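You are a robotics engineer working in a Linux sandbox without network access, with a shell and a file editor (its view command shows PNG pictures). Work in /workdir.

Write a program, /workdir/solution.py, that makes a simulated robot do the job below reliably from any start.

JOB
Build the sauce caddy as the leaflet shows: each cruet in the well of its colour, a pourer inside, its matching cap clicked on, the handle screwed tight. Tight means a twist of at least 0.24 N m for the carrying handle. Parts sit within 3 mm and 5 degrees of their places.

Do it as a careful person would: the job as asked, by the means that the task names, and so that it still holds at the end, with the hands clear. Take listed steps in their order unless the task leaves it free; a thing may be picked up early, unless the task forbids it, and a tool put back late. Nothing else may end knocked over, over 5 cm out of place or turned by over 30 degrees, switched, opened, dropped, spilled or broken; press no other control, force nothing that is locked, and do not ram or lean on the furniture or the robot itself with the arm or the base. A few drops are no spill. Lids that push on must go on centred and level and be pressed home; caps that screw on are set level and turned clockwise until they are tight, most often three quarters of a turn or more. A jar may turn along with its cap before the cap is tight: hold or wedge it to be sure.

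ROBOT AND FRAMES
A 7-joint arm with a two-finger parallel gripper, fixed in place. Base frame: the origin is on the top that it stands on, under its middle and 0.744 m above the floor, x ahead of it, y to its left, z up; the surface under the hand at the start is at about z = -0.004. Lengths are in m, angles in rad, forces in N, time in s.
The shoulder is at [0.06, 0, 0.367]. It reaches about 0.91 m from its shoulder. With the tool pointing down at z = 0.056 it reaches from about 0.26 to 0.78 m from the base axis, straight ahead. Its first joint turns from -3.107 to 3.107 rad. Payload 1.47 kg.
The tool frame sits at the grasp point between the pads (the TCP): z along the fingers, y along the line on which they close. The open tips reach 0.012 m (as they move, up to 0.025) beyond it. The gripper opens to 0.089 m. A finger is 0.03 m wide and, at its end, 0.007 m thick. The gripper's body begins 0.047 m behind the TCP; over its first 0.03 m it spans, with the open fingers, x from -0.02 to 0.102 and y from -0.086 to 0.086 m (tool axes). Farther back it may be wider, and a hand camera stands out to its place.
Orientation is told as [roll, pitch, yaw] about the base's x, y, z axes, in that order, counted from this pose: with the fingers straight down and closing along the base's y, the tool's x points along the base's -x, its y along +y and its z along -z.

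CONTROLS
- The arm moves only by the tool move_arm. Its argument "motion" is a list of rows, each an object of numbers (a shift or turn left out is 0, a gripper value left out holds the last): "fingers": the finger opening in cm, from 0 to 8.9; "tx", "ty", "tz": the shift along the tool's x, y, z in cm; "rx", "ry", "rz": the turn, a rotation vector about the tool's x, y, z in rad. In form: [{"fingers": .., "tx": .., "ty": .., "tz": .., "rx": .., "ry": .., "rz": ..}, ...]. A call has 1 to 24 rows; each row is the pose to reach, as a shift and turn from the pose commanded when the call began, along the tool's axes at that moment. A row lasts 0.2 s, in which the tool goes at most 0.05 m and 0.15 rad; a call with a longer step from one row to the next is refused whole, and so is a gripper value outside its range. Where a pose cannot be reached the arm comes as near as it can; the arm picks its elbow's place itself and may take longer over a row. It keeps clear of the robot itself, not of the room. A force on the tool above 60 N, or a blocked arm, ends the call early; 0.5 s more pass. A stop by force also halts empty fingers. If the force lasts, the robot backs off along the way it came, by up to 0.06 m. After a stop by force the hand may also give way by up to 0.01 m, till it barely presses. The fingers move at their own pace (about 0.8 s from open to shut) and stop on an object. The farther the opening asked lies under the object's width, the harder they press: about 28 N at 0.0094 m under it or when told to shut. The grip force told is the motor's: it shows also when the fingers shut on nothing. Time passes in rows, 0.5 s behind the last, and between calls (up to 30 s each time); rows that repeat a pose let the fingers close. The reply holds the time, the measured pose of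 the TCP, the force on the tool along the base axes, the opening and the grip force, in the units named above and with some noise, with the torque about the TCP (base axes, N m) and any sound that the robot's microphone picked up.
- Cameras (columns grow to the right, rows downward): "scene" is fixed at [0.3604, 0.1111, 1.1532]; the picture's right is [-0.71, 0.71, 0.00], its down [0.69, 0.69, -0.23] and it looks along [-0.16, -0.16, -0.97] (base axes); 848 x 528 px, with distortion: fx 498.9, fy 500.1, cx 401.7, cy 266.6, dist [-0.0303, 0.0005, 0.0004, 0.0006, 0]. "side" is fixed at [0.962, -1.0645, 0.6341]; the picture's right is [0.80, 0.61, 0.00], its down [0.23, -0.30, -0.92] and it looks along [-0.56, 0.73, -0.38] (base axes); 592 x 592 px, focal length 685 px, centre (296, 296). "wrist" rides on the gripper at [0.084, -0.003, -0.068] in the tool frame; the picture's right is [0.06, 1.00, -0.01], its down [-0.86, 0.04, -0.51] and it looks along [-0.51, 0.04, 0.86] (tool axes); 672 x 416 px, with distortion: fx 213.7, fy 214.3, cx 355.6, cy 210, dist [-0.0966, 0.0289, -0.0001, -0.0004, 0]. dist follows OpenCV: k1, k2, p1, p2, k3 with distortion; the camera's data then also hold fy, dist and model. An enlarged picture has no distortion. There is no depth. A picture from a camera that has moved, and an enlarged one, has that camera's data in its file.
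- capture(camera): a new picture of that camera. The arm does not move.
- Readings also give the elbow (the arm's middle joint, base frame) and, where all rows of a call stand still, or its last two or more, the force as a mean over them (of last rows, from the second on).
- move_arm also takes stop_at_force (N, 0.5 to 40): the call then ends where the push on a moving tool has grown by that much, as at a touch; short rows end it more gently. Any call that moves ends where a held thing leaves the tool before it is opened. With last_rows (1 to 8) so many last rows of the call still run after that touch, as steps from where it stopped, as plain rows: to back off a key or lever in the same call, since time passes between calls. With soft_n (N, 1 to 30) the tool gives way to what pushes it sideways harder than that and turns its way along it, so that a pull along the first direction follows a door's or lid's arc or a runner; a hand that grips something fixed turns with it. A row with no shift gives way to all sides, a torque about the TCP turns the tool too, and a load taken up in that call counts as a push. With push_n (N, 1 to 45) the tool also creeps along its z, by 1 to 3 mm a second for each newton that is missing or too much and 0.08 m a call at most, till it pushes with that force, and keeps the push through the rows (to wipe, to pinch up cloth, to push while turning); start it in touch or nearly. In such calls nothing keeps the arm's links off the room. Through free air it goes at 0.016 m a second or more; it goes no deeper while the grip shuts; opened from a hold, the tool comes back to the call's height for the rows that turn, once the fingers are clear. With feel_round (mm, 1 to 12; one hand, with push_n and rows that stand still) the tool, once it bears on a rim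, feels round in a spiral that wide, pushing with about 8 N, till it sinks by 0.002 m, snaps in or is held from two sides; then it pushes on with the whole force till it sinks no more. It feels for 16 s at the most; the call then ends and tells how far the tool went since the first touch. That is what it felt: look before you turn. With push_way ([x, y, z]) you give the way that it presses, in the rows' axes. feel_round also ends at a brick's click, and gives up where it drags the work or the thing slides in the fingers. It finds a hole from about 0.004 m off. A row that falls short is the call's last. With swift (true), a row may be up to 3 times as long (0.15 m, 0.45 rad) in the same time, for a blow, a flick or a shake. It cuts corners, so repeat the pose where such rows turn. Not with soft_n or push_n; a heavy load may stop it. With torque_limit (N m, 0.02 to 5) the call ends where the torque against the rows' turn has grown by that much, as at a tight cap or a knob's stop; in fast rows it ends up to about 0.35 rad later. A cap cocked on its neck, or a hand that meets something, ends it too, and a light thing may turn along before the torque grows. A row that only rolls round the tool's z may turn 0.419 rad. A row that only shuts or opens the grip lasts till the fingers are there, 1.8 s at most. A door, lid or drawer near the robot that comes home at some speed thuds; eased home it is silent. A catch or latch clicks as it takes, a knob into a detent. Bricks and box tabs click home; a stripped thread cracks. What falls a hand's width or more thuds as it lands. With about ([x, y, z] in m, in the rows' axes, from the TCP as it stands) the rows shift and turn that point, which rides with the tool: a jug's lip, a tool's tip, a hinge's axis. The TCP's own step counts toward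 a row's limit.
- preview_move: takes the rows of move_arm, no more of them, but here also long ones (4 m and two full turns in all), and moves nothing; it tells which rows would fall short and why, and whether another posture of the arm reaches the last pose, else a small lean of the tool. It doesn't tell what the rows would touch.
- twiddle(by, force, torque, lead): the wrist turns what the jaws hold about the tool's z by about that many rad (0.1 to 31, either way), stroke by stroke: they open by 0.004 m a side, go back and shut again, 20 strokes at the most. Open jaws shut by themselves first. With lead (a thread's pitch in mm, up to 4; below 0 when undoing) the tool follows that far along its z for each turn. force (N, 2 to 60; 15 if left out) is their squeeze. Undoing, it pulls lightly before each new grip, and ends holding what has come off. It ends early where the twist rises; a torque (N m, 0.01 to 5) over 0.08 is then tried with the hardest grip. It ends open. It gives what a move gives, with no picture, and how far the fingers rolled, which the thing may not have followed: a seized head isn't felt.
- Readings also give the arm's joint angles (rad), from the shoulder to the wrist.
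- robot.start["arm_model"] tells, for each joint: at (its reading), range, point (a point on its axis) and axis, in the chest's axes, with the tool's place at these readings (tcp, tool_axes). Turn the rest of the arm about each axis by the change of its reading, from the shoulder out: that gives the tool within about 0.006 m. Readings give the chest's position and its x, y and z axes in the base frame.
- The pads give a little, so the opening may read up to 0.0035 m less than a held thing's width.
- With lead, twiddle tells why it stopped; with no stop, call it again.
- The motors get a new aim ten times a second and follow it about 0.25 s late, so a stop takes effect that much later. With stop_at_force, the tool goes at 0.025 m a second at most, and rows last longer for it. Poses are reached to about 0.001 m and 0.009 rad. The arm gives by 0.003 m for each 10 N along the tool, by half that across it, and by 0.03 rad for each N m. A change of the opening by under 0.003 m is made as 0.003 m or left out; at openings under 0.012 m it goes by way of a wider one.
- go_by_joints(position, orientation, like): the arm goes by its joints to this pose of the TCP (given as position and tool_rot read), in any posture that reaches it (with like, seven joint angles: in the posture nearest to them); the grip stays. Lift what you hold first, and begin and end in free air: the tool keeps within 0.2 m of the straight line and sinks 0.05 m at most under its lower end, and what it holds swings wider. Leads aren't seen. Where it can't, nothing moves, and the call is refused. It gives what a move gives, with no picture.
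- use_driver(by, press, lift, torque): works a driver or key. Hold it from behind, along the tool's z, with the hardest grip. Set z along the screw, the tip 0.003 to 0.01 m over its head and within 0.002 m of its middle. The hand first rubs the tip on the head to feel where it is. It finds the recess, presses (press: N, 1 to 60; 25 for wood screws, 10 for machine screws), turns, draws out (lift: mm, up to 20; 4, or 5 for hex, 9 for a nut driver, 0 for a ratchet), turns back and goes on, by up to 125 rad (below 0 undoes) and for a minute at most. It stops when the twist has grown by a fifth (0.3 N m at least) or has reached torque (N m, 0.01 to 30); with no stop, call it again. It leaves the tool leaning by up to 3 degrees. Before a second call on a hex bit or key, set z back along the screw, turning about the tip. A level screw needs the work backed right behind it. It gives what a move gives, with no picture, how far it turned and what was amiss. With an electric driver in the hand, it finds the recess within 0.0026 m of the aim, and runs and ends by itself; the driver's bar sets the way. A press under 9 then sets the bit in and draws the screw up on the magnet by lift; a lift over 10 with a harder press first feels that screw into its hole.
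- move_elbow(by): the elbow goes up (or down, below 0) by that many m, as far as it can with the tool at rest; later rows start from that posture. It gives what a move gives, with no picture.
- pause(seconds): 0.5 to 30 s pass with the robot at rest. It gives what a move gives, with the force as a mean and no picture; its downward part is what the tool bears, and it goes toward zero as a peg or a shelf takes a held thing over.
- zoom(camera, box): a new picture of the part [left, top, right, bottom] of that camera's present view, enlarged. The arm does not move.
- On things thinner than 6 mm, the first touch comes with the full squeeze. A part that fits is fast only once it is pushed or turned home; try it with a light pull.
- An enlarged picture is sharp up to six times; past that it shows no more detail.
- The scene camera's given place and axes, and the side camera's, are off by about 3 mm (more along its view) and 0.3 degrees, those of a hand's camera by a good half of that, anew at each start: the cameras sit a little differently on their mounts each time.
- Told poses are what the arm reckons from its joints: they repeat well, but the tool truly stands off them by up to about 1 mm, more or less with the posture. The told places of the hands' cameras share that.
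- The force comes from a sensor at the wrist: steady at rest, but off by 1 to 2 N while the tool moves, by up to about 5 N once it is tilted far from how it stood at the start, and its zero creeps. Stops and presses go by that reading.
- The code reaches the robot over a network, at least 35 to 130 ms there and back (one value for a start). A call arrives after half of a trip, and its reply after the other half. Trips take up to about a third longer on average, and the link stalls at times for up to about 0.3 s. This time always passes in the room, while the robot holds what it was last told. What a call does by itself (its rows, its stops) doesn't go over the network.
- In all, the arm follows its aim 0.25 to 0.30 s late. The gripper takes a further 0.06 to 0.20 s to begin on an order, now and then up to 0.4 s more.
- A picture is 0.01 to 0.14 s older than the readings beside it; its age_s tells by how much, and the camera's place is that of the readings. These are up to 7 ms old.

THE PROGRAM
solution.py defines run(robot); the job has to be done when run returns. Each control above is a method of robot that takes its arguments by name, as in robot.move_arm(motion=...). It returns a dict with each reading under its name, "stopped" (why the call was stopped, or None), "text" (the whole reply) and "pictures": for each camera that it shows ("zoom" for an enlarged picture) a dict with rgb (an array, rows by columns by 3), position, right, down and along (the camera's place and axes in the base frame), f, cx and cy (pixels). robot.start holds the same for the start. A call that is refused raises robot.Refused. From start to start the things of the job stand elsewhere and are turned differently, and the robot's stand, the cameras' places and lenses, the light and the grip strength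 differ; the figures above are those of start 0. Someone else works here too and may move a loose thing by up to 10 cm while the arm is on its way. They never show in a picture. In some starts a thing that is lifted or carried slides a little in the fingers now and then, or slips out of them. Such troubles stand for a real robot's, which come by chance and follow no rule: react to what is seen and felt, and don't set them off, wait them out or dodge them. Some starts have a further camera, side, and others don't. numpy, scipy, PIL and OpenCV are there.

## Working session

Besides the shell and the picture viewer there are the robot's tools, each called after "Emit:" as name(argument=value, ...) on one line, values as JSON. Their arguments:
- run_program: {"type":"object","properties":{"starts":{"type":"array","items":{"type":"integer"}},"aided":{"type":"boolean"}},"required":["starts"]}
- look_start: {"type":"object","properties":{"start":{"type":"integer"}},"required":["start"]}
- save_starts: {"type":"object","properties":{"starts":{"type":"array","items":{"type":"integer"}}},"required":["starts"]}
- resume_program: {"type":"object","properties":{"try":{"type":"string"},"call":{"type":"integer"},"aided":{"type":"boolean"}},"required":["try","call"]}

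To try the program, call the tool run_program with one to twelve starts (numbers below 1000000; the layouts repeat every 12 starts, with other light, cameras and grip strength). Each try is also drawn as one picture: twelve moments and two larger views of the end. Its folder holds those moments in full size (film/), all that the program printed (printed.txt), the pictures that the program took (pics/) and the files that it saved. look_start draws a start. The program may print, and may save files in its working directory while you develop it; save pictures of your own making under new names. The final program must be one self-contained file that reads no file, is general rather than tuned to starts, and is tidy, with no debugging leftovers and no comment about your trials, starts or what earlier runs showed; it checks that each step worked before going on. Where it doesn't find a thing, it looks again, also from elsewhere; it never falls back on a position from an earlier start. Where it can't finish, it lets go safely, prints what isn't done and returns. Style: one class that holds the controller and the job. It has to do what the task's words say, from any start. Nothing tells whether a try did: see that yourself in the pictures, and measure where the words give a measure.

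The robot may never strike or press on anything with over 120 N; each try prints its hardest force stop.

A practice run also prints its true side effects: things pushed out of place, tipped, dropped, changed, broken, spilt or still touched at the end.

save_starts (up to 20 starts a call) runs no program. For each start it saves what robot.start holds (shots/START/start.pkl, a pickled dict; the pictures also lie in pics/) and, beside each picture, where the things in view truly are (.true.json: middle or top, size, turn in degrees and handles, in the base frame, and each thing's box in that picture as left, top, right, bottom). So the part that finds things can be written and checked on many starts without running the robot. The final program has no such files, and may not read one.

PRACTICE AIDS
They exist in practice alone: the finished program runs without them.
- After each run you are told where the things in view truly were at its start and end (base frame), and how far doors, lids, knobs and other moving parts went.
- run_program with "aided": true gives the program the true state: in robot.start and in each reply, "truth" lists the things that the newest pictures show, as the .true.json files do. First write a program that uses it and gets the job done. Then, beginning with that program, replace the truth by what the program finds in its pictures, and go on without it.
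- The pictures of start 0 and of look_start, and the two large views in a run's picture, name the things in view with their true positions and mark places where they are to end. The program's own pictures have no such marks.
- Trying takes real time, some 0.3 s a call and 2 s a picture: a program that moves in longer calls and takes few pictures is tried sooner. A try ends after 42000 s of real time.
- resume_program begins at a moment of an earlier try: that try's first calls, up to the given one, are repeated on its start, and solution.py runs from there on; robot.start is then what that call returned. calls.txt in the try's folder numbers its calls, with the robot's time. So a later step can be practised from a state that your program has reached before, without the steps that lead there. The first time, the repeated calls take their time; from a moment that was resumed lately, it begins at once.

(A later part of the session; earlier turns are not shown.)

```bash
cd /workdir && cat src/30_vision.py
```

```text
    # ------------------------------------------------------------------ pictures

    def view_of(self, picture):
        """A picture with its camera and its colour gradients."""
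        told = np.eye(4)
        told[:3] = np.column_stack([picture[key] for key in ("right", "down", "along", "position")])
        rgb = np.ascontiguousarray(picture["rgb"], np.uint8)
        slopes = self.slopes(rgb)
        grain = max(19.0, float(np.median(np.linalg.norm(slopes[0][::3, ::3], axis=2))))
        return SimpleNamespace(
            rgb=rgb, slopes=np.int16(slopes), grain=grain, field=self.edge_field(slopes, grain),
            told=told, tool=self.tool, gap=self.gap,
            focal=np.array([picture["f"], picture.get("fy", picture["f"])]),
            centre=np.array([picture["cx"], picture["cy"]]) - 0.5,
            dist=picture.get("dist"), size=np.array(rgb.shape[1::-1]))

    def look(self, point, span):
        """An enlarged picture of the wrist camera that is about span (m) high at the point."""
        whole = self.first_view
        point = self.apply(whole.tool @ np.linalg.inv(self.tool), point)
        power = np.clip(whole.size[1] / span / self.pixels_per_metre(whole, point), 1.05, 6)
        half = whole.size / power / 2
        middle = np.clip(self.project(whole, point), half, whole.size - half)
        reply = self.robot.zoom(camera="wrist", box=np.r_[middle - half, middle + half].tolist())
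        return self.view_of(reply["pictures"]["zoom"])

    @staticmethod
    def slopes(rgb):
        """The colour gradients along the columns and the rows, in 64ths of a level for each pixel."""
        smooth = cv2.GaussianBlur(np.float32(rgb), (0, 0), 0.7)
        return [cv2.Scharr(smooth, cv2.CV_32F, dx, 1 - dx, scale=2) for dx in (1, 0)]

    @staticmethod
    def edge_field(slopes, grain):
        """Per pixel, how plain an edge is (0 to 1) times the cosine and sine of twice its normal's angle."""
        gx, gy = slopes
        xx, yy, xy = (gx * gx).sum(2), (gy * gy).sum(2), (gx * gy).sum(2)
        size = np.sqrt(xx + yy)
        ridge = np.clip(size - cv2.GaussianBlur(size, (0, 0), 2.5) - 0.5 * grain, 0, None)
        plain = ridge / (ridge + 1.5 * grain + 0.1 * size) / (xx + yy + 1e-6)
        return cv2.GaussianBlur(np.dstack([(xx - yy) * plain, 2 * xy * plain]), (0, 0), 0.6)

    @staticmethod
    def sample(image, pixels):
        """The image's values at a (rows, columns, 2) array of pixel places."""
        return np.float32(cv2.remap(image, np.float32(pixels), None, cv2.INTER_LINEAR, borderMode=cv2.BORDER_REPLICATE))

    def camera(self, view):
        return view.told @ self.mount_fix

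    def project(self, view, points, camera=None):
        camera = self.camera(view) if camera is None else camera
        local = (points - camera[:3, 3]) @ camera[:3, :3]
        flat = local[..., :2] / np.maximum(local[..., 2:], 1e-3)
        if view.dist is not None:
            r2 = np.minimum((flat ** 2).sum(-1, keepdims=True), 4.0)
            flat = flat * (1 + r2 * (view.dist[0] + r2 * view.dist[1]))
        return flat * view.focal + view.centre

    def in_sight(self, view, points):
        """Which points lie inside the picture and are not hidden by the hand."""
        pixels = self.project(view, points)
        seen = ((pixels > 3) & (pixels < view.size - 4)).all(-1)
        to_tool = np.linalg.inv(view.tool)
        eye = self.apply(to_tool, self.camera(view)[:3, 3])
        rays = self.apply(to_tool, points) - eye + 1e-9
        for low, high in self.finger_boxes(view.gap):
            a, b = (low - 0.001 - eye) / rays, (high + 0.001 - eye) / rays
            enter, leave = np.minimum(a, b).max(-1), np.maximum(a, b).min(-1)
            seen &= ~((enter < leave) & (enter < 1) & (leave > 0))
        return seen

    # ------------------------------------------------------------------ edge models

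    @staticmethod
    def solid_edges(solid, eye, pitch):
        """Points and directions along a solid's rims and its outline as seen from the eye (mm)."""
        origin = np.array([*solid.get("at", (0, 0)), 0.0])
        eye = eye - origin
        points, ways = [], []
        profile = np.array([(0, solid["wall"][0][1]), *solid["wall"], (0, solid["wall"][-1][1])])
        bends = [(*profile[k], np.diff(profile[k - 1:k + 2], axis=0)) for k in range(1, len(profile) - 1)
                 if np.linalg.norm(profile[k] - solid["rims"], axis=1).min() > 5.5 and profile[k, 1] > 20]
        for radius, height, faces in [(*rim, None) for rim in solid["rims"]] + bends:
            angle = np.linspace(0, 2 * np.pi, max(12, int(2 * np.pi * radius / pitch)), endpoint=False)
            if faces is not None:
                outward = eye[0] * np.cos(angle) + eye[1] * np.sin(angle) - radius
                below, above = (dz * outward - dr * (eye[2] - height) for dr, dz in faces)
                angle = angle[below * above < 0]
            cos, sin = np.cos(angle), np.sin(angle)
            points.append(np.column_stack([radius * cos, radius * sin, np.full_like(cos, height)]))
            ways.append(np.column_stack([-sin, cos, 0 * cos]))
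        for (r0, z0), (r1, z1) in zip(solid["wall"], solid["wall"][1:]):
            if z1 - z0 < 2:
                continue
            grazing = (r0 + (r1 - r0) / (z1 - z0) * (eye[2] - z0)) / (np.hypot(*eye[:2]) + 1e-6)
            if abs(grazing) < 1:
                count = int(np.ceil((z1 - z0) * np.hypot(*eye[:2]) / np.linalg.norm(eye) / pitch))
                share = (np.arange(count)[:, None] + 0.5) / count
                for angle in np.arctan2(eye[1], eye[0]) + np.array([-1, 1]) * np.arccos(grazing):
                    a, b = (np.array([r * np.cos(angle), r * np.sin(angle), z]) for r, z in ((r0, z0), (r1, z1)))
                    points.append(a + share * (b - a))
                    ways.append(np.tile((b - a) / np.linalg.norm(b - a), (count, 1)))
        return np.vstack(points) + origin, np.vstack(ways)

    @staticmethod
    def hidden_by(kind, points, eye, skin=-0.15):
        """Which points a part hides from the eye; both in its own frame (mm)."""
        rays = eye - points
        rays /= np.linalg.norm(rays, axis=1, keepdims=True)
        steps = np.r_[0.8, 1.5, 2.5, np.arange(4, 30, 2.0), np.arange(30, 170, 4.0)]
        path = (points[:, None] + rays[:, None] * steps[:, None]).reshape(-1, 3)
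        inside = np.zeros(len(path), bool)
        for solid in SHAPES[kind]:
            wall, (x, y) = np.array(solid["wall"]), solid.get("at", (0, 0))
            near = np.flatnonzero((path[:, 2] > wall[0, 1] - skin) & (path[:, 2] < wall[-1, 1] + skin))
            radius, height = np.hypot(path[near, 0] - x, path[near, 1] - y), path[near, 2]
            solid_there = radius < np.interp(height, wall[:, 1], wall[:, 0]) + skin
            if "bore" in solid:
                bore = np.array(solid["bore"])
                solid_there &= radius > np.interp(height, bore[:, 1], bore[:, 0], -1, -1) - skin
            inside[near[solid_there]] = True
        return inside.reshape(len(points), len(steps)).any(1)

    def pieces(self, part):
        """A part by itself or, for the base, with all that has been put on it."""
        riders = [rider for rider in self.parts if part.kind == "base" and rider.seat is not None]
        return [part] + [SimpleNamespace(kind=rider.kind, pose=part.pose @ rider.seat) for rider in riders]

    def edges_seen(self, view, part, others=()):
        """The edge points of a part that the view can show, their directions (part's frame, m) and their share."""
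        unit = self.scale * 1e-3
        lens = self.camera(view)[:3, 3]
        pieces = self.pieces(part)
        others = [other for other in others if part.kind != "base" or other.seat is None]
        points, ways, count = [], [], 0
        for piece in pieces:
            eye = self.apply(np.linalg.inv(piece.pose), lens) / unit
            pitch = max(2.5 * np.linalg.norm(eye) / view.focal[0], 3.0 if len(SHAPES[part.kind]) > 1 else 0.7)
            own, along = map(np.vstack, zip(*(self.solid_edges(s, eye, pitch) for s in SHAPES[piece.kind])))
            keep = ~self.hidden_by(piece.kind, own, eye)
            count += keep.sum()
            world = self.apply(piece.pose, own * unit)
            keep &= self.in_sight(view, world)
            for other in pieces + others:
                if other is not piece and keep.any() and np.linalg.norm((other.pose - piece.pose)[:2, 3]) < 0.13:
                    inverse = np.linalg.inv(other.pose)
                    keep[keep] = ~self.hidden_by(other.kind, self.apply(inverse, world[keep]) / unit,
                                                 self.apply(inverse, lens) / unit, skin=0.3)
            points.append(world[keep])
            ways.append(along[keep] @ piece.pose[:3, :3].T)
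        points = self.apply(np.linalg.inv(part.pose), np.vstack(points))
        return points, np.vstack(ways) @ part.pose[:3, :3], len(points) / max(count, 1)

    def pixels_per_metre(self, view, point):
        camera = self.camera(view)
        return view.focal[0] / max(0.02, (point - camera[:3, 3]) @ camera[:3, 2])

    def drawn(self, view, poses, points, ways):
        """Pixels and unit normals of a part's edges, for one pose or a stack of them."""
        turn = np.swapaxes(poses[..., :3, :3], -1, -2)
        world = points @ turn + poses[..., None, :3, 3]
        pixels = self.project(view, world)
        along = self.project(view, world + 1e-4 * ways @ turn) - pixels
        return pixels, along[..., ::-1] * [1, -1] / (np.linalg.norm(along, axis=-1, keepdims=True) + 1e-12)

    def rate_poses(self, view, poses, points, ways, step):
        """How well each of many poses, about step (m) apart, lies on the picture's edges."""
        thin = slice(None, None, len(points) // 250 + 1)
        pixels, normals = self.drawn(view, poses, points[thin], ways[thin])
        blur = 0.4 * step * self.pixels_per_metre(view, self.apply(poses[0], points.mean(0)))
        field = self.sample(cv2.GaussianBlur(view.field, (0, 0), blur) if blur > 0.7 else view.field, pixels)
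        nx, ny = normals[..., 0], normals[..., 1]
        return (field[..., 0] * (nx * nx - ny * ny) + field[..., 1] * 2 * nx * ny).mean(1)

    def match_edges(self, view, pose, points, ways, reach):
        """Looks across each model edge, about as far as reach (m), for the picture's edge."""
        pixels, normals = self.drawn(view, pose, points, ways)
        along = normals[:, ::-1] * [-1, 1]
        span = max(1.5, reach * self.pixels_per_metre(view, self.apply(pose, points.mean(0))))
        steps = np.arange(-np.ceil(span) - 3, np.ceil(span) + 4)
        probes = pixels[:, None] + normals[:, None] * steps[:, None]
        gx, gy = (sum(self.sample(slope, probes + k * along[:, None]) for k in (-1.5, 0, 1.5)) / 3
                  for slope in view.slopes)
        across, lengthwise = (np.linalg.norm(gx * way[:, None, :1] + gy * way[:, None, 1:], axis=2)
                              for way in (normals, along))
        before, middle, after = across[:, 2:-4], across[:, 3:-3], across[:, 4:-2]
        plain = np.clip((middle - np.minimum(across[:, :-6], across[:, 6:])) / view.grain - 0.7, 0, None)
        plain = plain / (plain + 1.5)
        plain *= (middle >= before) & (middle > after) & (lengthwise[:, 3:-3] < 0.5 * middle)
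        merit = plain * middle ** 0.25 * np.exp(-(steps[3:-3] / span) ** 2)
        pick = np.arange(len(points)), merit.argmax(1)
        bend = np.minimum(before[pick] - 2 * middle[pick] + after[pick], -1e-6)
        offsets = steps[3:-3][pick[1]] + np.clip(0.5 * (before[pick] - after[pick]) / bend, -0.5, 0.5)
        return SimpleNamespace(view=view, points=points, normals=normals,
                               pixels=pixels + normals * offsets[:, None],
                               weights=plain[pick] / (1 + (offsets / (0.7 * span)) ** 4))

    @staticmethod
    def solve(matches, draw, slack, values=None):
        """Least squares for the values that put draw(values, match) on the matched edges.

        slack is each value's expected spread about zero.
        """
        slack = np.asarray(slack, float)
        values = np.zeros(len(slack)) if values is None else values
        for _ in range(2):
            normal, pull = np.eye(len(slack)), -values / slack
            for match in matches:
                miss, *nudged = (((match.pixels - draw(values + nudge, match)) * match.normals).sum(1)
                                 for nudge in [0, *np.diag(slack / 100)])
                slope = (miss - np.array(nudged)) * 100
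                normal += (slope * match.weights / 9) @ slope.T
                pull += (slope * match.weights / 9) @ miss
            values = values + np.linalg.solve(normal, pull) * slack
        return values

    def fit(self, view, part, search=0.006, rise=0.0, tilt=0.0, others=(), trials=None, level=0.005):
        """Fits a part near its pose and gives a copy with the new pose and a score from 0 to 1.

        search is how far to slide it level first (unless trial poses are given); rise (m) and
        tilt (rad) are how far its height and its axis are expected to be off.
        """
        found = SimpleNamespace(**{**vars(part), "score": 0.0, "shown": 0.0, "match": None})
        others = [other for other in others if other is not part]
        points, ways, _ = self.edges_seen(view, found, others)
        if len(points) < 12:
            return found
        step = max(0.0007, search / 10)
        if trials is None:
            offsets = np.arange(-round(search / step), round(search / step) + 1) * step
            trials = np.tile(part.pose, (len(offsets) ** 2, 1, 1))
            trials[:, :2, 3] += np.reshape(np.meshgrid(offsets, offsets), (2, -1)).T
        found.pose = start = trials[self.rate_poses(view, trials, points, ways, step).argmax()]
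        points, ways, found.shown = self.edges_seen(view, found, others)
        if len(points) < 12:
            return found
        pivot = self.apply(start, points.mean(0))

        def moved(values):
            return self.frame(pivot + values[:3], values[3:]) @ self.frame(-pivot) @ start

        spin = 0.1 if len(SHAPES[part.kind]) > 1 or abs(start[2, 2]) < 0.9 else 0.0
        values = None
        for reach in (0.0015, 0.001, 0.001, 0.0006, 0.0006):
            values = self.solve([self.match_edges(view, found.pose, points, ways, reach)],
                                lambda x, _: self.project(view, self.apply(moved(x), points)),
                                np.array([level, level, rise, tilt, tilt, spin]) + 1e-6, values)
            found.pose = moved(values)
        found.match = self.match_edges(view, found.pose, points, ways, 0.0007)
        found.score = float(found.match.weights.mean())
        return found

    def fit_mount(self, pose, sightings):
        """The wrist camera's true seat, the kit's size and the base's pose, from several fits of the base."""

        def draw(values, match):
            camera = self.camera(match.view) @ self.frame(values[7:10], values[10:])
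            placed = pose @ self.frame(values[:3], values[3:6])
            return self.project(match.view, self.apply(placed, match.points * (1 + values[6])), camera)

        values = self.solve([sighting.match for sighting in sightings], draw,
                            [0.01] * 3 + [0.002, 0.002, 0.05, 0.03] + [0.002] * 3 + [0.004] * 3)
        self.mount_fix = self.mount_fix @ self.frame(values[7:10], values[10:])
        self.scale *= 1 + values[6]
        return pose @ self.frame(values[:3], [0, 0, values[5]])

    # ------------------------------------------------------------------ finding parts

    def resting(self, kind, place, yaw=0.0, tilt=0.0):
        """The pose of a part that rests on the table with the middle of its axis over a place."""
        wall = np.vstack([solid["wall"] for solid in SHAPES[kind]]) * self.scale * 1e-3
        pose = self.frame(turn=yaw * UP) @ self.frame(turn=(0, tilt, 0))
        pose[:2, 3] = place[:2] - pose[:2, 2] * wall[:, 1].max() / 2
        pose[2, 3] = self.table + (wall[:, 0] * np.sin(tilt) - wall[:, 1] * np.cos(tilt)).max()
        return pose

    def length(self, kind):
        return max(solid["wall"][-1][1] for solid in SHAPES[kind]) * self.scale * 1e-3

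    def middle(self, part):
        return self.apply(part.pose, UP * self.length(part.kind) / 2)

    def ring_round(self, part, radius):
        """Points on the table round a part."""
        angle = np.linspace(0, 2 * np.pi, 24, endpoint=False)
        return [*self.middle(part)[:2], self.table] + radius * np.column_stack([np.cos(angle), np.sin(angle), 0 * angle])

    def likely_poses(self, view, kind, rest, around, radius, count):
        """The best places for a resting part, by matching its edges in the picture laid flat."""
        tilt, level = np.radians(rest[0]), self.table + rest[1] * self.scale * 1e-3
        lens, unit = self.camera(view)[:3, 3], self.scale * 1e-3
        ticks = np.linspace(-radius, radius, 60)
        area = np.column_stack([np.reshape(np.meshgrid(ticks, ticks), (2, -1)).T + around[:2], np.full(3600, level)])
        area = area[self.in_sight(view, area)]
        if len(area) < 9:
            return []
        centre = area.mean(0)
        cell = np.clip(1 / self.pixels_per_metre(view, centre), 0.001, 0.002)
        xs, ys = (np.arange(area[:, k].min() - 0.05, area[:, k].max() + 0.05, cell) for k in (0, 1))
        pixels = self.project(view, np.dstack([*np.meshgrid(xs, ys), np.full((len(ys), len(xs)), level)]))
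        field = self.edge_field(self.slopes(self.sample(view.rgb, pixels)), view.grain)
        field *= ((pixels > 1) & (pixels < view.size - 2)).all(-1, keepdims=True)
        lying = 0 < rest[0] < 180
        field = cv2.GaussianBlur(field, (0, 0), 1.2 if lying or len(SHAPES[kind]) > 1 else 0.6)
        yaws = (np.arange(0, 2 * np.pi, 0.1) if lying else
                np.arange(0, FIFTH, 0.04) if len(SHAPES[kind]) > 1 else np.zeros(1))
        best, best_yaw = np.zeros((2, *field.shape[:2]))
        for yaw in yaws:
            pose = self.resting(kind, centre, yaw, tilt)
            eye = self.apply(np.linalg.inv(pose), lens) / unit
            points, ways = map(np.vstack, zip(*(self.solid_edges(s, eye, 1.0) for s in SHAPES[kind])))
            points, ways = self.apply(pose, points * unit), ways @ pose[:3, :3].T
            keep = abs(points[:, 2] - level) < (0.7 * rest[1] if lying else 2) * unit
            a, b = (lens[:2] + (p - lens)[:, :2] * (level - lens[2]) / (p[:, 2:] - lens[2])
                    for p in (points[keep], points[keep] + 1e-4 * ways[keep]))
            twice = 2 * np.arctan2(*(b - a).T[::-1])
            cells = np.round((a - centre[:2]) / cell).astype(int)
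            half = abs(cells).max()
            response = 0
            for channel, wave in enumerate((-np.cos(twice), -np.sin(twice))):
                kernel = np.zeros((2 * half + 1, 2 * half + 1), np.float32)
                np.add.at(kernel, (cells[:, 1] + half, cells[:, 0] + half), wave / len(wave))
                response = response + cv2.filter2D(field[..., channel], -1, kernel, borderType=cv2.BORDER_CONSTANT)
            best_yaw[response > best] = yaw
            best = np.maximum(best, response)
        best *= np.hypot(*np.meshgrid(xs - around[0], ys - around[1])) < radius
        rows, columns = np.nonzero((best == ndimage.maximum_filter(best, int(0.016 / cell))) & (best > 0.03))
        return [self.resting(kind, np.array([xs[columns[k]], ys[rows[k]]]), best_yaw[rows[k], columns[k]], tilt)
                for k in np.argsort(-best[rows, columns])[:count]]

    @staticmethod
    def tint(rgb):
        return np.log(np.float32(rgb) + 20) @ np.array([[1, 0.5, 1 / 3], [-1, 0.5, 1 / 3], [0, -1, 1 / 3]], np.float32)

    def paint(self, view, part, well=None):
        """A part's colour (or that of a well's ring) against the table, as in PAINTS."""
        unit = self.scale * 1e-3
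        circles = ([(24.8, 26), (26.3, 23), (21.8, 22)] if part.kind == "base" else
                   [(21, 40), (21, 25), (17, 53.6), (14, 57.3)] if part.kind == "cruet" else
                   [(16, 12), (16, 20), (16, 27), (14, 33), (14.5, 0)])
        angle = np.linspace(0, 2 * np.pi, 36, endpoint=False)
        x, y = (0, 0) if well is None else WELLS[well]
        points = np.vstack([np.column_stack([x + r * np.cos(angle), y + r * np.sin(angle), z + 0 * angle])
                            for r, z in circles])
        eye = self.apply(np.linalg.inv(part.pose), self.camera(view)[:3, 3]) / unit
        world = self.apply(part.pose, points * unit)
        keep = ~self.hidden_by(part.kind, points, eye) & self.in_sight(view, world)
        if keep.sum() < 10:
            return np.full(3, np.nan)
        own = np.median(self.sample(view.rgb, self.project(view, world[keep])[None])[0], axis=0)
        beside = self.project(view, self.ring_round(part, (100 if part.kind == "base" else 45) * unit))
        return self.tint(own) - self.tint(np.median(self.sample(view.rgb, beside[None])[0], axis=0))

    def appraise(self, views, seed, others):
        """A sighting as rated by all views that have it in sight, with its colours and how plain each edge point is."""
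        fits = [self.fit(view, seed, 0.0025, others=others) for view in views
                if self.in_sight(view, self.middle(seed)[None])[0]]
        fits = sorted((fit for fit in fits if fit.shown > 0.5), key=lambda fit: -fit.score)
        wells = {"base": range(5), "cruet": [None], "cap": [None]}.get(seed.kind, [])
        paints = [[self.paint(fit.match.view, fit, well) for well in wells] for fit in fits[:3]]
        return SimpleNamespace(
            kind=seed.kind, pose=seed.pose, colour=None, seat=None, lost=False,
            paint=np.ma.filled(np.ma.median(np.ma.masked_invalid(paints), axis=0), 0) if wells and fits else None,
            score=np.average([0.4] + [fit.score for fit in fits[:3]], weights=[0.3] + [fit.shown for fit in fits[:3]]),
            weights=np.concatenate([[], *(fit.match.weights for fit in fits)]))

    def sightings(self, views, kind, rests, around, radius, count, others=()):
        """Where the views show a part of a kind, best first."""
        seeds = [self.fit(view, SimpleNamespace(kind=kind, pose=pose), 0.002, others=others)
                 for view in views for rest in rests
                 for pose in self.likely_poses(view, kind, rest, around, radius, count)]
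        found = []
        for seed in sorted(seeds, key=lambda seed: -seed.score * seed.shown ** 0.5):
            if seed.score > 0.38 and seed.shown > 0.5 and not any(
                    np.linalg.norm(self.middle(seed) - self.middle(other)) < 0.008
                    and seed.pose[:3, 2] @ other.pose[:3, 2] > 0.96 for other in found):
                found.append(self.appraise(views, seed, others))
        return sorted(found, key=lambda part: -part.score)
```

```bash
cd /workdir && cat src/40_survey.py
```

```text
    # ------------------------------------------------------------------ taking stock

    def look_wide(self):
        """Two pictures that together cover the table on one side of the hand."""
        camera = self.tool @ np.linalg.inv(self.first_view.tool) @ self.first_view.told
        return [self.look(self.apply(camera, (side, -0.19, 1)), 0.83) for side in (-0.42, 0.42)]

    def overview(self, position, twist):
        self.cruise(self.path(self.stance(self.tool), np.array([*position[:2], LOOKOUT_HEIGHT, twist, 0])))
        return self.look_wide()

    def find_base(self, position):
        """Finds the base, and roughly the kit's size, by looking round from over a place."""
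        for twist in (0.0, 1.5, 2.9, -1.5):
            best = []
            for view in self.overview(position, twist):
                for self.scale in np.arange(0.88, 1.13, 0.04):
                    for pose in self.likely_poses(view, "base", RESTS["base"][0], position, 0.5, 1):
                        base = self.fit(view, SimpleNamespace(kind="base", pose=pose), 0.002, rise=0.01)
                        best.append((base.score * min(1, base.shown + 0.3), self.scale, base))
            merit, self.scale, base = max(best, key=lambda entry: entry[0], default=(0, 1.0, None))
            if merit > 0.5:
                return base
        raise RuntimeError("the base was not found")

    def measure_base(self):
        """Views the base from all sides, which also tells the table's height and the camera's true seat."""
        position = self.tool[:3, 3]
        for _ in range(4):
            base = self.find_base(position)
            position, views = base.pose[:3, 3], []
            for distance, twist, lean in ((0.28, -1.2, 0), (0.16, -2.2, 0.3), (0.1, -1, 0), (0.13, 0, -0.4),
                                          (0.16, 1, 0), (0.1, 2.2, 0.3), (0.28, 1.5, 0)):
                pose = self.backed(self.tool_pose(position + 0.045 * UP, twist, lean), distance)
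                self.cruise(self.path(self.stance(self.tool), self.stance(pose)))
                views.append(self.look(position + 0.02 * UP, 0.22))
                seen = self.fit(views[-1], base, 0.012, rise=0.01, tilt=0.01)
                if seen.score < PLAIN["base"]:
                    break
            else:
                for search in (0.012, 0.004, 0.002):
                    fits = [self.fit(view, base, search, rise=0.01, tilt=0.01) for view in views]
                    base.pose = self.fit_mount(base.pose, fits)
                fits = [self.fit(view, base, 0.002) for view in views]
                if max(np.linalg.norm((fit.pose - base.pose)[:3, 3]) for fit in fits) < 0.0015:
                    self.table = base.pose[2, 3]
                    self.base = self.appraise(views, base, ())
                    self.parts, self.wells = [self.base], dict(zip(self.name_colours(self.base.paint), WELLS))
                    return
        raise RuntimeError("the base could not be measured")

    @staticmethod
    def name_colours(paints):
        """Gives each of five paints another of the five colours."""
        misfit = ((np.vstack(paints)[:, None] - [PAINTS[colour] for colour in COLOURS]) ** 2).sum(2)
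        return [COLOURS[k] for k in linear_sum_assignment(misfit)[1]]

    def overlap(self, one, other):
        """Whether two parts would take up the same piece of the table."""
        one, other = (cv2.convexHull(self.surface(part)[:, :2].astype(np.float32) * 1e3) for part in (one, other))
        return cv2.intersectConvexConvex(one, other)[0] > 0.2 * min(map(cv2.contourArea, (one, other)))

    def find_parts(self):
        """Finds all loose parts and tells their colours apart."""
        views, middle = [], self.bearing(self.base.pose[:3, 3])
        for aside, twist in ((-0.65, 1.57), (-0.65, -1.57), (0, -1.57), (0, 1.57), (0.7, 1.57), (0.7, -1.57)):
            views += self.overview(SHOULDER + 0.38 * np.array([np.cos(middle + aside), np.sin(middle + aside)]), twist)
        missing = self.sort_out(views)
        self.map_bare_table(views)
        views.clear()
        self.map_work_area()
        for kind in missing:
            part = SimpleNamespace(kind=kind, pose=self.base.pose, colour=None, seat=None, lost=True, paint=None)
            self.search(part, nearby=False)
            self.parts.append(part)
            self.map_work_area()
        for kind in ("cruet", "cap"):
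            five = [part for part in self.parts if part.kind == kind]
            for part, colour in zip(five, self.name_colours([part.paint for part in five])):
                part.colour = colour

    def sort_out(self, views):
        """Takes the best sightings that can all be true at once, and tells which kinds are still missing."""
        missing = [kind for kind, _ in STEPS]
        seen = [part for kind in HANDLING for part in self.sightings(
            views, kind, RESTS[kind][:1], self.base.pose[:3, 3], 0.7, missing.count(kind) + 2)]
        for part in sorted(seen, key=lambda part: -part.score - 0.1 * (part.kind in ("handle", "cruet"))):
            if part.kind in missing and part.score > PLAIN[part.kind] and not any(
                    self.overlap(part, other) for other in self.parts):
                self.parts.append(part)
                missing.remove(part.kind)
        return missing

    def map_work_area(self):
        """Notes the area over which the kit lies, and where in it the hand has room."""
        self.work_area = ConvexHull(np.r_[self.obstacles()[:, :2], [SHOULDER]]).equations
        places = np.array([SHOULDER + radius * np.array([np.cos(angle), np.sin(angle)])
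                           for radius in np.arange(0.31, 0.53, 0.035) for angle in np.arange(-2, 2, 0.035 / radius)])
        beyond = self.beyond_work_area(places)
        self.roomy_places = places[beyond <= max(-0.05, np.sort(beyond)[15])]

    def map_bare_table(self, views):
        """Keeps of some views only what in them looks like the table round the parts."""
        tints = (self.tint(cv2.blur(view.rgb, (5, 5))) for view in views)
        if not self.overviews:
            beside = np.vstack([self.ring_round(part, 0.1 if part is self.base else 0.04) for part in self.parts])
            self.table_tints = np.vstack([self.tint(self.sample(
                cv2.blur(view.rgb, (5, 5)), self.project(view, beside)[None])[0][self.in_sight(view, beside)])
                for view in views])
        usual = np.median(self.table_tints, axis=0)
        spread = np.maximum(5 * np.median(abs(self.table_tints - usual), axis=0), [0.04, 0.06, 0.2])
        for view, tint in zip(views, tints):
            bare = np.uint8(cv2.blur(np.float32((abs(tint - usual) < spread).all(2)), (15, 15)) > 0.8)
            self.overviews.append(SimpleNamespace(**{**vars(view), "rgb": None, "slopes": None, "field": None}, bare=bare))
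```

```bash
cd /workdir && cat src/50_job.py
```

```text
    # ------------------------------------------------------------------ keeping track of parts

    @staticmethod
    def by_ends(grip):
        return abs(grip[1, 2]) > 0.5

    def width(self, kind, grip=FINGERS_DOWN):
        """How far apart a part holds the fingers."""
        return self.length(kind) if self.by_ends(grip) else HANDLING[kind].width * self.scale * 1e-3

    def opening(self, kind, grip):
        return min(self.width(kind, grip) + 0.018, WIDEST)

    def look_at(self, part):
        return self.look(self.middle(part), 0.22 if part is self.base else HANDLING[part.kind].span)

    def note_pose(self, part, pose):
        """Takes over a measured pose; what sits on the base goes with it."""
        part.pose, part.lost = pose, False
        for rider in self.parts:
            if rider.seat is not None:
                rider.pose = self.base.pose @ rider.seat

    def confirm(self, part, search=0.012):
        """Measures a part where it should be; if it isn't there, it counts as lost."""
        view, starts = self.look_at(part), [part.pose]
        if part is self.base:
            level = self.raised(part.pose, self.table - part.pose[2, 3])
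            starts = [level @ self.frame(turn=turn * UP) for turn in (0, 0.12, -0.12, 0.24, -0.24)]
        seen = max((self.fit(view, self.posed(part, start), search, rise=0.001, others=self.others(part),
                             tilt=0.02 * (abs(start[2, 2]) < 0.999)) for start in starts), key=lambda fit: fit.score)
        if seen.score < PLAIN[part.kind] - (0.1 if part is self.base else 0.02):
            part.lost = True
            raise InterruptedError(f"the {part.kind} is not where it was")
        self.note_pose(part, seen.pose)

    @staticmethod
    def posed(part, pose):
        return SimpleNamespace(**{**vars(part), "pose": pose})

    def others(self, part):
        return [other for other in self.parts if other is not part and not other.lost]

    def may_be(self, part, seen):
        """Whether a sighting can be the part: on a free piece of the table, and of its colour."""
        loose = [other for other in self.others(part) if other.seat is None and other is not self.held]
        if any(self.overlap(seen, other) for other in loose if (other.kind == "guard") == (part.kind == "guard")):
            return False
        if self.beyond_work_area(self.middle(seen)) > 0.01 + 0.4 * self.seen_free(self.ring_round(seen, 0.04)[None]).mean():
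            return False
        return part.paint is None or seen.paint is None or part is min(
            [part] + [other for other in loose if other.kind == part.kind],
            key=lambda other: np.linalg.norm(other.paint - seen.paint))

    def inspect(self, part, place):
        """Looks at a place closely from several sides, and tells whether the part is there, in whatever pose."""
        place, views, others = np.r_[place[:2], self.table + self.length(part.kind) / 2], [], self.others(part)
        for twists in np.array_split(TWISTS * (-1 if self.stance(self.tool)[3] > 0 else 1), 4):
            poses = [self.backed(self.tool_pose(place, twist, lean), back) for twist in twists[2:-2]
                     for lean in (0, -0.3, 0.3) for back in (0.1, 0.14, 0.2)]
            cost = self.awkwardness(poses, self.gap, part, self.raised) + [10 * pose[2, 3] for pose in poses]
            best = self.best_pose(poses, np.where(cost < 15, cost, np.inf), self.raised, 0.0)
            if best is not None:
                self.travel(poses[best])
                views.append(self.look(place, HANDLING[part.kind].span + 0.03))
        seen = self.sightings(views, part.kind, RESTS[part.kind], place, 0.035, 2, others)
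        for other in seen[:4]:
            if abs(other.pose[2, 2]) < 0.1:
                about = self.frame(self.middle(other), np.pi * UP) @ self.frame(-self.middle(other))
                seen.append(self.appraise(views, self.posed(other, about @ other.pose), others))
        seen = [other for other in seen if other.score > PLAIN[part.kind] + 0.03 and self.may_be(part, other)]
        if seen:
            chance = 0.55 * max(other.weights.mean() for other in seen)
            best = max(seen, key=lambda other: (other.weights - chance).sum())
            self.note_pose(part, best.pose)
            part.paint = best.paint if part.paint is None else part.paint
        return bool(seen)

    def search(self, part, nearby=True):
        """Looks for a lost part, first round its last place and then all over the table."""
        around, places = np.r_[self.middle(part)[:2], self.table + 0.02], self.roomy_places
        bearings, radii = self.bearing(places.T), np.linalg.norm(places - SHOULDER, axis=1)
        outposts = places[[(bearings + radii).argmax(), (radii - bearings).argmax(), radii.argmax()]]
        stations = [(self.roomy_place(around), 0.2), (self.roomy_place(around), 0.45)] * nearby + [
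            (place, 0.9) for place in sorted(outposts, key=lambda place: np.linalg.norm(place - self.tool[:2, 3]))]
        inspected = []
        for place, radius in stations:
            views = []
            for twist in np.array([2.4, 0.8, -0.8, -2.4]) * (1 if self.stance(self.tool)[3] > 0 else -1):
                self.travel(self.tool_pose([*place, min(0.2 + radius / 5, 0.33)], twist), None if self.held else WIDEST)
                views += [self.look(around, 0.3)] if radius < 0.3 else self.look_wide()
            self.map_bare_table(views)
            hints = self.sightings(views, part.kind, RESTS[part.kind], around, radius, 6, self.others(part))
            views.clear()
            tries = len(inspected) + 3
            for hint in sorted(hints, key=lambda hint: 0.15 * np.linalg.norm(self.middle(hint) - around) * nearby
                               + 0.5 * max(self.beyond_work_area(self.middle(hint)), 0) - hint.score):
                spot = self.middle(hint)
                if (hint.score < PLAIN[part.kind] - 0.13 * (part is not self.base) or not self.may_be(part, hint)
                        or any(np.linalg.norm((spot - other)[:2]) < 0.025 for other in inspected)):
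                    continue
                if part is self.base:
                    fifths = np.argmin([np.linalg.norm(np.roll(hint.paint, -k, axis=0) - part.paint) for k in range(5)])
                    return self.note_pose(part, hint.pose @ self.frame(turn=fifths * FIFTH * UP))
                if len(inspected) < tries:
                    inspected.append(spot)
                    if self.inspect(part, spot):
                        return
        raise RuntimeError(f"the {part.kind} was not found")

    # ------------------------------------------------------------------ picking up

    def grips(self, part):
        """Tool poses in which the fingers can close on a part, grouped by how it then sits in the hand."""
        spec, unit, axis = HANDLING[part.kind], self.scale * 1e-3, part.pose[:3, 2]
        point, middle = self.apply(part.pose, spec.grip * unit * UP), self.middle(part)
        lowest = self.surface(part)[:, 2].min() + 0.0025
        if axis[2] > 0.9:
            lowest = part.pose[2, 3] + spec.tips * unit
            leans = (0,) if part.kind == "guard" else (0, 0.2, -0.2, 0.4, -0.4, 0.6)
            ways = [(point, TWISTS, lean, 0.009 * np.clip(2 * lean, -1, 1)) for lean in leans]
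        elif axis[2] < -0.9:
            ways = [(middle, TWISTS, 0.95, 0.007), (middle, TWISTS, -0.45, -0.002)]
        else:
            along = self.bearing(point) - np.arctan2(axis[1], axis[0])
            across = self.bearing(middle) - np.arctan2(axis[1], axis[0]) + np.array([-0.5, 0.5]) * np.pi
            ways = [(point, [along + turn], lean, aside) for turn, aside in ((0, 0.004), (np.pi, -0.004))
                    for lean in (-0.45, -0.35, -0.2, -0.1, 0, 0.2, 0.45, 0.8)]
            if self.length(part.kind) < WIDEST - 0.005:
                ways += [(middle, across, lean, aside) for lean in (-0.4, 0, 0.3, 0.6) for aside in (0, 0.008, -0.008)]
        groups = []
        for spot, twists, lean, aside in ways:
            poses = [self.tool_pose(spot, twist, lean) for twist in twists]
            depth = min(0.014, (spot[2] - lowest - 0.015 * abs(np.sin(lean)) + aside * np.sin(lean)) / np.cos(lean))
            reach = self.tip_reach(self.width(part.kind, np.linalg.inv(poses[0]) @ part.pose))
            if depth > 0.002:
                groups.append([pose @ self.frame((aside, 0, depth - reach)) for pose in poses])
        return groups

    def onward_cost(self, part, grip, seat):
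        """What it takes to get a part from a grip to its seat, if need be by way of the table."""
        return min(self.seatings(part, grip, seat)[1].min(), DETOUR + 8 * self.setting_lean(part, grip)[1]
                   + 2 * abs(self.upright_lean(grip)))

    def pickings(self, part, resting, seat):
        """The tool poses that grip a part in a resting pose, and what each costs until it is in its seat."""
        groups, costs = self.grips(self.posed(part, resting)), []
        for poses in groups:
            grip = np.linalg.inv(poses[0]) @ resting
            costs.append(self.awkwardness(poses, self.opening(part.kind, grip), part, self.backed))
            if np.isfinite(costs[-1].min()):
                costs[-1] += self.onward_cost(part, grip, seat)
        return sum(groups, []), np.concatenate(costs)

    def pick(self, part, seat):
        """Takes a part up in a grip that suits its seat, looking at it twice on the way."""
        poses, cost = self.pickings(part, part.pose, seat)
        best = self.best_pose(poses, cost, self.backed, 0.1)
        if best is None:
            raise RuntimeError(f"the {part.kind} is out of reach")
        grip = np.linalg.inv(poses[best]) @ part.pose
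        opening = self.opening(part.kind, grip)
        clear = self.tip_reach(opening) - self.surface(self.posed(part, grip))[:, 2].min()
        self.travel(self.backed(poses[best], 0.1), opening)
        self.confirm(part)
        self.go(self.backed(part.pose @ np.linalg.inv(grip), clear + 0.015), 0.02, opening, stop_at_force=8)
        self.confirm(part, 0.004)
        self.go(part.pose @ np.linalg.inv(grip), 0.01, stop_at_force=8)
        self.grasp(part, self.width(part.kind, grip))
        self.held, self.grip = part, np.linalg.inv(self.tool) @ part.pose
        self.grip[1, 3] = grip[1, 3]
        self.go(self.raised(self.tool, 0.02), 0.01)
        self.go(self.backed(self.tool, 0.04), 0.02)
        self.check_grip(self.look_at(part))

    def grasp(self, part, width):
        self.set_fingers(width - 0.01)
        if abs(self.gap + 0.001 - width) > 0.005:
            self.set_fingers(max(self.gap, width) + 0.015)
            raise InterruptedError(f"the fingers missed the {part.kind}")

    def check_grip(self, view):
        """Measures how the part sits between the fingers, where it may have slid or swung."""
        part = self.held
        pad = self.apply(self.grip, HANDLING[part.kind].grip * self.scale * 1e-3 * UP)
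        swung = [self.frame(pad, (0, swing, 0)) @ self.frame(-pad) @ self.grip for swing in np.arange(-0.3, 0.31, 0.03)]
        trials = np.vstack([self.raised(self.tool, -slide) @ swung for slide in np.arange(-0.002, 0.016, 0.0007)])
        seen = max((self.fit(view, part, 0.002, rise=0.002, tilt=0.03, trials=start, level=0.0005)
                    for start in (part.pose[None], trials)), key=lambda fit: fit.score)
        if seen.score > PLAIN[part.kind]:
            part.pose, self.grip = seen.pose, np.linalg.inv(self.tool) @ seen.pose

    def let_go(self, spare):
        self.held = None
        self.ease_off()
        self.set_fingers(self.gap + spare)

    # ------------------------------------------------------------------ putting down

    def upright_lean(self, grip):
        """The tool's lean at which a part in this grip is upright."""
        return np.pi if self.by_ends(grip) else np.arctan2(grip[0, 2], -grip[2, 2])

    def holding_at(self, grip, foot, twist, lean=None):
        """The tool pose that has a gripped part's foot at a point; without a lean the part is upright."""
        pose = self.tool_pose(foot, twist, self.upright_lean(grip) if lean is None else lean)
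        return self.frame(foot - (pose @ grip)[:3, 3]) @ pose

    def setting_lean(self, part, grip):
        """The lean at which to set a part on the table, and the tilt at which it will rest: 0 if it can stand."""
        if self.by_ends(grip):
            return 0.0, np.pi / 2
        slack = 0.0 if part.kind in ("handle", "guard") else 0.28
        upright, tilt = self.upright_lean(grip), 0.0
        if not -0.45 - slack < upright < 1.25 + slack / 2:
            tilt = np.radians(min((tilt for tilt, _ in RESTS[part.kind] if tilt), default=0))
        level = upright - np.sign(upright) * tilt
        return np.clip(np.clip(level, -0.35, 0.8), level - slack, level + slack), tilt

    def set_down(self, seat=None):
        """Sets the held part on a free piece of the table, from where it can be taken in a grip that suits a seat."""
        part = self.held
        lean, tilt = self.setting_lean(part, self.grip)
        spots = np.column_stack([self.roomy_places, np.full(len(self.roomy_places), self.table)])
        room = np.linalg.norm(self.obstacles(part)[:, :2] - spots[:, None, :2], axis=2).min(1)
        room *= self.seen_free(spots[:, None] + (CORNERS - 0.5) * [0.03, 0.03, 0]).mean(1)
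        options = [(spot, twist) for spot in spots[np.argsort(-room)[:5 if tilt else 8]]
                   for twist in TWISTS[::6 if tilt else 2]]

        def touching(spot, twist):
            pose = self.holding_at(self.grip, spot, twist, lean)
            points = self.surface(self.posed(part, pose @ self.grip))
            fingers = self.apply(pose, self.corners(self.finger_boxes(self.gap)))
            return self.frame(spot - [*points[:, :2].mean(0), min(*points[:, 2], *fingers[:, 2] - 0.002)]) @ pose

        def settled(pose):
            return self.resting(part.kind, self.middle(self.posed(part, pose)), np.arctan2(*pose[1::-1, 2]), tilt)

        poses = [touching(*option) for option in options]
        cost = self.awkwardness(poses, self.gap + 0.025, part, self.raised)
        if tilt and seat is not None:
            cost += [min(50, self.pickings(part, settled(pose @ self.grip), seat)[1].min()) for pose in poses]
        best = self.best_pose(poses, cost, self.raised, 0.06)
        if best is None:
            raise RuntimeError(f"there is no room to set the {part.kind} down")
        self.travel(self.raised(poses[best], 0.06))
        self.check_grip(self.look_at(part))
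        self.go(self.raised(touching(*options[best]), 0.015), 0.02, stop_at_force=6)
        self.move(self.raised(self.tool, -0.022), 0.002, stop_at_force=4)
        self.let_go(0.025)
        part.pose, part.lost = settled(part.pose), True
        self.go(self.raised(self.backed(self.tool, 0.04), 0.05), 0.02)

    def seat_of(self, kind, colour):
        """Where a part belongs, in the frame of the caddy's base."""
        return self.frame(np.array([*self.wells.get(colour, (0, 0)), HANDLING[kind].seat]) * self.scale * 1e-3)

    def guard_skew(self, pose):
        turn = self.base.pose[:3, :3].T @ pose[:3, :3]
        return self.wrap(np.arctan2(turn[1, 0], turn[0, 0]), FIFTH)

    def seatings(self, part, grip, seat):
        """The tool poses that have a gripped part in its seat, and what speaks against each."""
        foot, twists = (self.base.pose @ seat)[:3, 3], TWISTS
        if part.kind == "guard":
            twists = self.guard_skew(self.holding_at(grip, foot, 0) @ grip) + FIFTH * np.arange(-2, 3)
        poses = [self.holding_at(grip, foot, twist) for twist in twists]
        if not -0.55 < self.upright_lean(grip) < (1.3 if part.kind == "handle" else 0.75):
            return poses, np.full(len(poses), np.inf)
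        return poses, self.awkwardness(poses, self.width(part.kind) + 0.012, part, self.raised)

    def aim(self, seat):
        """Measures the caddy and the grip from just over a seat, and gives the tool pose that seats the part."""
        part = self.held
        self.confirm(self.base)
        foot = (self.base.pose @ seat)[:3, 3]
        twist = self.stance(self.frame(foot - self.tool[:3, 3]) @ self.tool)[3]
        below = [other for other in self.parts if other.kind in ("cruet", "pourer") and other.seat is not None
                 and np.linalg.norm((other.seat - seat)[:2, 3]) < 0.005]
        view = self.look((self.middle(part) + foot) / 2, 0.1) if below else self.look_at(part)
        self.check_grip(view)
        if below:
            seen = self.fit(view, max(below, key=lambda other: other.seat[2, 3]), 0.002, others=self.parts)
            if seen.score > PLAIN[seen.kind]:
                foot[:2] = seen.pose[:2, 3]
        if part.kind == "guard":
            twist += self.guard_skew(self.holding_at(self.grip, foot, twist) @ self.grip)
        return self.holding_at(self.grip, foot, twist)

    def insert(self, seat, may_detour):
        """Lowers the held part into its seat and tells whether it did; from a poor grip it only sets it down."""
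        part, unit = self.held, self.scale * 1e-3
        spec = HANDLING[part.kind]
        hover = max(spec.entry + 25, 120 - spec.seat) * unit
        poses, cost = self.seatings(part, self.grip, seat)
        cost += [0.05 * abs(self.stance(pose) - self.stance(self.tool))[3] for pose in poses]
        best = self.best_pose(poses, np.where(may_detour & (cost > DETOUR + 2), np.inf, cost), self.raised, hover)
        if best is None:
            self.set_down(seat)
            self.inspect(part, self.middle(part))
            return False
        self.travel(self.raised(poses[best], hover))
        pose = self.aim(seat)
        self.go(self.raised(pose, hover - 0.008), 0.01)
        self.go(self.raised(pose, (spec.entry + 4) * unit), 0.02, stop_at_force=6)
        for force in (5, 8):
            self.move(self.raised(pose, -0.008), 0.003, stop_at_force=force)
            self.log("SHORT", part.kind, (self.tool - pose)[:3, 3] * 1e3)
            if self.tool[2, 3] - pose[2, 3] < -0.0065:
                raise InterruptedError(f"the {part.kind} met no seat")
            if self.tool[2, 3] - pose[2, 3] < min(spec.guided, 9) * unit:
                return True
        if self.tool[2, 3] - pose[2, 3] > spec.guided * unit:
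            self.follow([self.tool] * 3, push_n=10, feel_round=4, push_way=(-self.tool[2, :3]).tolist())
            self.log("FELT", part.kind, (self.tool - pose)[:3, 3] * 1e3)
        if self.tool[2, 3] - pose[2, 3] > spec.guided * unit and not self.snapped:
            raise InterruptedError(f"the {part.kind} did not go in")
        return True

    def check_seated(self, part, seat, proud=0.0):
        """Makes sure by eye that a part sits in its seat, or at most proud (m) over it."""
        self.confirm(self.base)
        part.pose = self.base.pose @ seat @ self.frame(turn=(part.kind == "guard") * self.guard_skew(part.pose) * UP)
        trials = np.array([self.raised(part.pose, by) for by in np.arange(-0.002, 0.012 + proud, 0.0007)])
        view = self.look_at(part)
        seen = max((self.fit(view, part, 0.0015, rise=0.002, tilt=0.02, level=0.001, others=self.parts, trials=start)
                    for start in (part.pose[None], None, trials)), key=lambda fit: fit.score)
        self.log("SEATED", part.kind, seen.score, (seen.pose - part.pose)[:3, 3] * 1e3, np.arccos(seen.pose[2, 2]))
        if seen.score < PLAIN[part.kind] - 0.15:
            part.lost = True
            raise InterruptedError(f"the {part.kind} is not in its seat")
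        if seen.pose[2, 3] - part.pose[2, 3] > proud + 0.004 or seen.pose[2, 2] < np.cos(0.12):
            part.pose = seen.pose
            raise InterruptedError(f"the {part.kind} sits proud or askew")
        part.seat = seat

    # ------------------------------------------------------------------ fastening

    def screw_tight(self, handle):
        """Turns the handle down its post, stroke by stroke, until it is tight."""
        unit, opening = self.scale * 1e-3, self.width("handle") + 0.02
        height = (HANDLING["handle"].tips + 4) * unit + self.tip_reach(self.width("handle"))
        self.travel(self.tool_pose(handle.pose[:3, 3] + (height + 0.05) * UP, WOUND_BACK), opening)
        self.confirm(self.base)
        pushes = itertools.cycle((9, 20, 3))
        for _ in range(14):
            self.go(self.tool_pose(handle.pose[:3, 3] + height * UP, self.stance(self.tool)[3]), 0.01, stop_at_force=8)
            self.grasp(handle, self.width("handle"))
            if not self.roll(STROKE, 0.06, push_n=3, torque_limit=0.1) and self.tighten(next(pushes)):
                break
            self.let_go(0.02)
            self.roll(FACET * round((WOUND_BACK - self.joints[6]) / FACET))
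        else:
            raise RuntimeError("the handle did not get tight")
        self.let_go(0.02)
        self.go(self.raised(self.tool, 0.06), 0.02)

    def tighten(self, push):
        """Pins the caddy to the table by its handle, turns on slowly and tells whether the twist came up."""
        twists = [0.0, 0.0]
        while len(twists) < 30 and self.joints[6] < 3.0:
            self.press(push)
            self.roll(0.025)
            twists.append(self.reply["moment"][2])
            if np.median(twists[-3:]) > 1.5 * TIGHT:
                return True
            if len(twists) > 10 and max(twists[-3:]) < 0.08:
                break
        return sum(twist > 1.2 * TIGHT for twist in twists) >= 4

    def click_on(self, top):
        """Presses on a cap's top with the shut fingertips."""
        twist, lean = self.stance(self.tool)[3:]
        pose = self.tool_pose(top, twist, lean) @ self.frame((np.clip(0.1 * lean, -0.012, 0.012), 0, -self.tip_reach(0)))
        self.go(self.raised(self.tool, 0.04), 0.02)
        self.set_fingers(0.0)
        self.go(self.raised(pose, 0.012), 0.02)
        self.move(self.raised(pose, -0.008), 0.003, stop_at_force=4)
        self.press(50)
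        self.ease_off()

    # ------------------------------------------------------------------ the job

    def install(self, kind, colour):
        """Does one step of the leaflet; after an upset it backs off, looks for what is lost and tries again."""
        seat = self.seat_of(kind, colour)
        part = min((part for part in self.parts if part.kind == kind and part.seat is None
                    and part.colour in (None, colour)),
                   key=lambda part: np.linalg.norm((part.pose - self.base.pose)[:2, 3]))
        self.tried, self.snapped = [], False
        for attempt in range(10):
            try:
                for other in self.parts:
                    if other.lost:
                        self.search(other)
                if part.seat is None and not self.put_in(part, seat, attempt < 3):
                    continue
                if kind == "handle":
                    self.screw_tight(part)
                return
            except InterruptedError as upset:
                print(f"Trying again: {upset}.")
                self.back_off()
                if self.knocks > 2:
                    raise RuntimeError("the arm keeps meeting something") from upset
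        raise RuntimeError(f"the {kind} could not be put in")

    def put_in(self, part, seat, may_detour):
        """Brings a part to its seat and tells whether it got there, rather than only to a better spot."""
        if not self.held:
            self.pick(part, seat)
        if not self.insert(seat, may_detour):
            return False
        put = part.pose
        if part.kind == "cap":
            self.press(46)
        self.let_go(0.012)
        part.pose = put
        if part.kind == "cap" and not self.snapped:
            self.click_on(self.apply(put, self.length("cap") * UP))
        if self.stance(self.tool)[4] > 0.8:
            self.go(self.backed(self.tool, 0.04), 0.02)
        self.go(self.raised(self.tool, max(0.06, self.table + 0.16 - self.tool[2, 3])), 0.02)
        self.check_seated(part, seat, 0.007 * (part.kind == "handle"))
        if part.kind == "cap" and not self.snapped:
            part.seat = None
            raise InterruptedError("the cap did not click")
        return True

    def back_off(self):
        """Lifts the hand clear of the work."""
        try:
            self.move(self.raised(self.tool, np.clip(self.table + 0.24 - self.tool[2, 3], 0, 0.07)), 0.02)
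        except InterruptedError as upset:
            print(f"While backing off, {upset}.")

    def give_up(self):
        """Leaves what the hand holds on the table, or else on whatever is under it."""
        try:
            if self.held:
                self.back_off()
                self.set_down()
        except (RuntimeError, InterruptedError, self.robot.Refused):
            if self.held:
                self.held = None
                self.move(self.raised(self.tool, self.table + 0.03 - self.tool[2, 3]), 0.01, stop_at_force=4)
                self.let_go(0.02)

    def build(self):
        to_do = list(STEPS)
        try:
            self.get_ready()
            self.measure_base()
            self.find_parts()
            while to_do:
                self.install(*to_do[0])
                to_do.pop(0)
            print("The caddy is built.")
        except (RuntimeError, InterruptedError, self.robot.Refused) as trouble:
            self.give_up()
            print(f"Stopped: {trouble}. Not done:", ", ".join(f"{colour or 'the'} {kind}" for kind, colour in to_do))
        self.back_off()


def run(robot):
    CaddyBuilder(robot).build()
```

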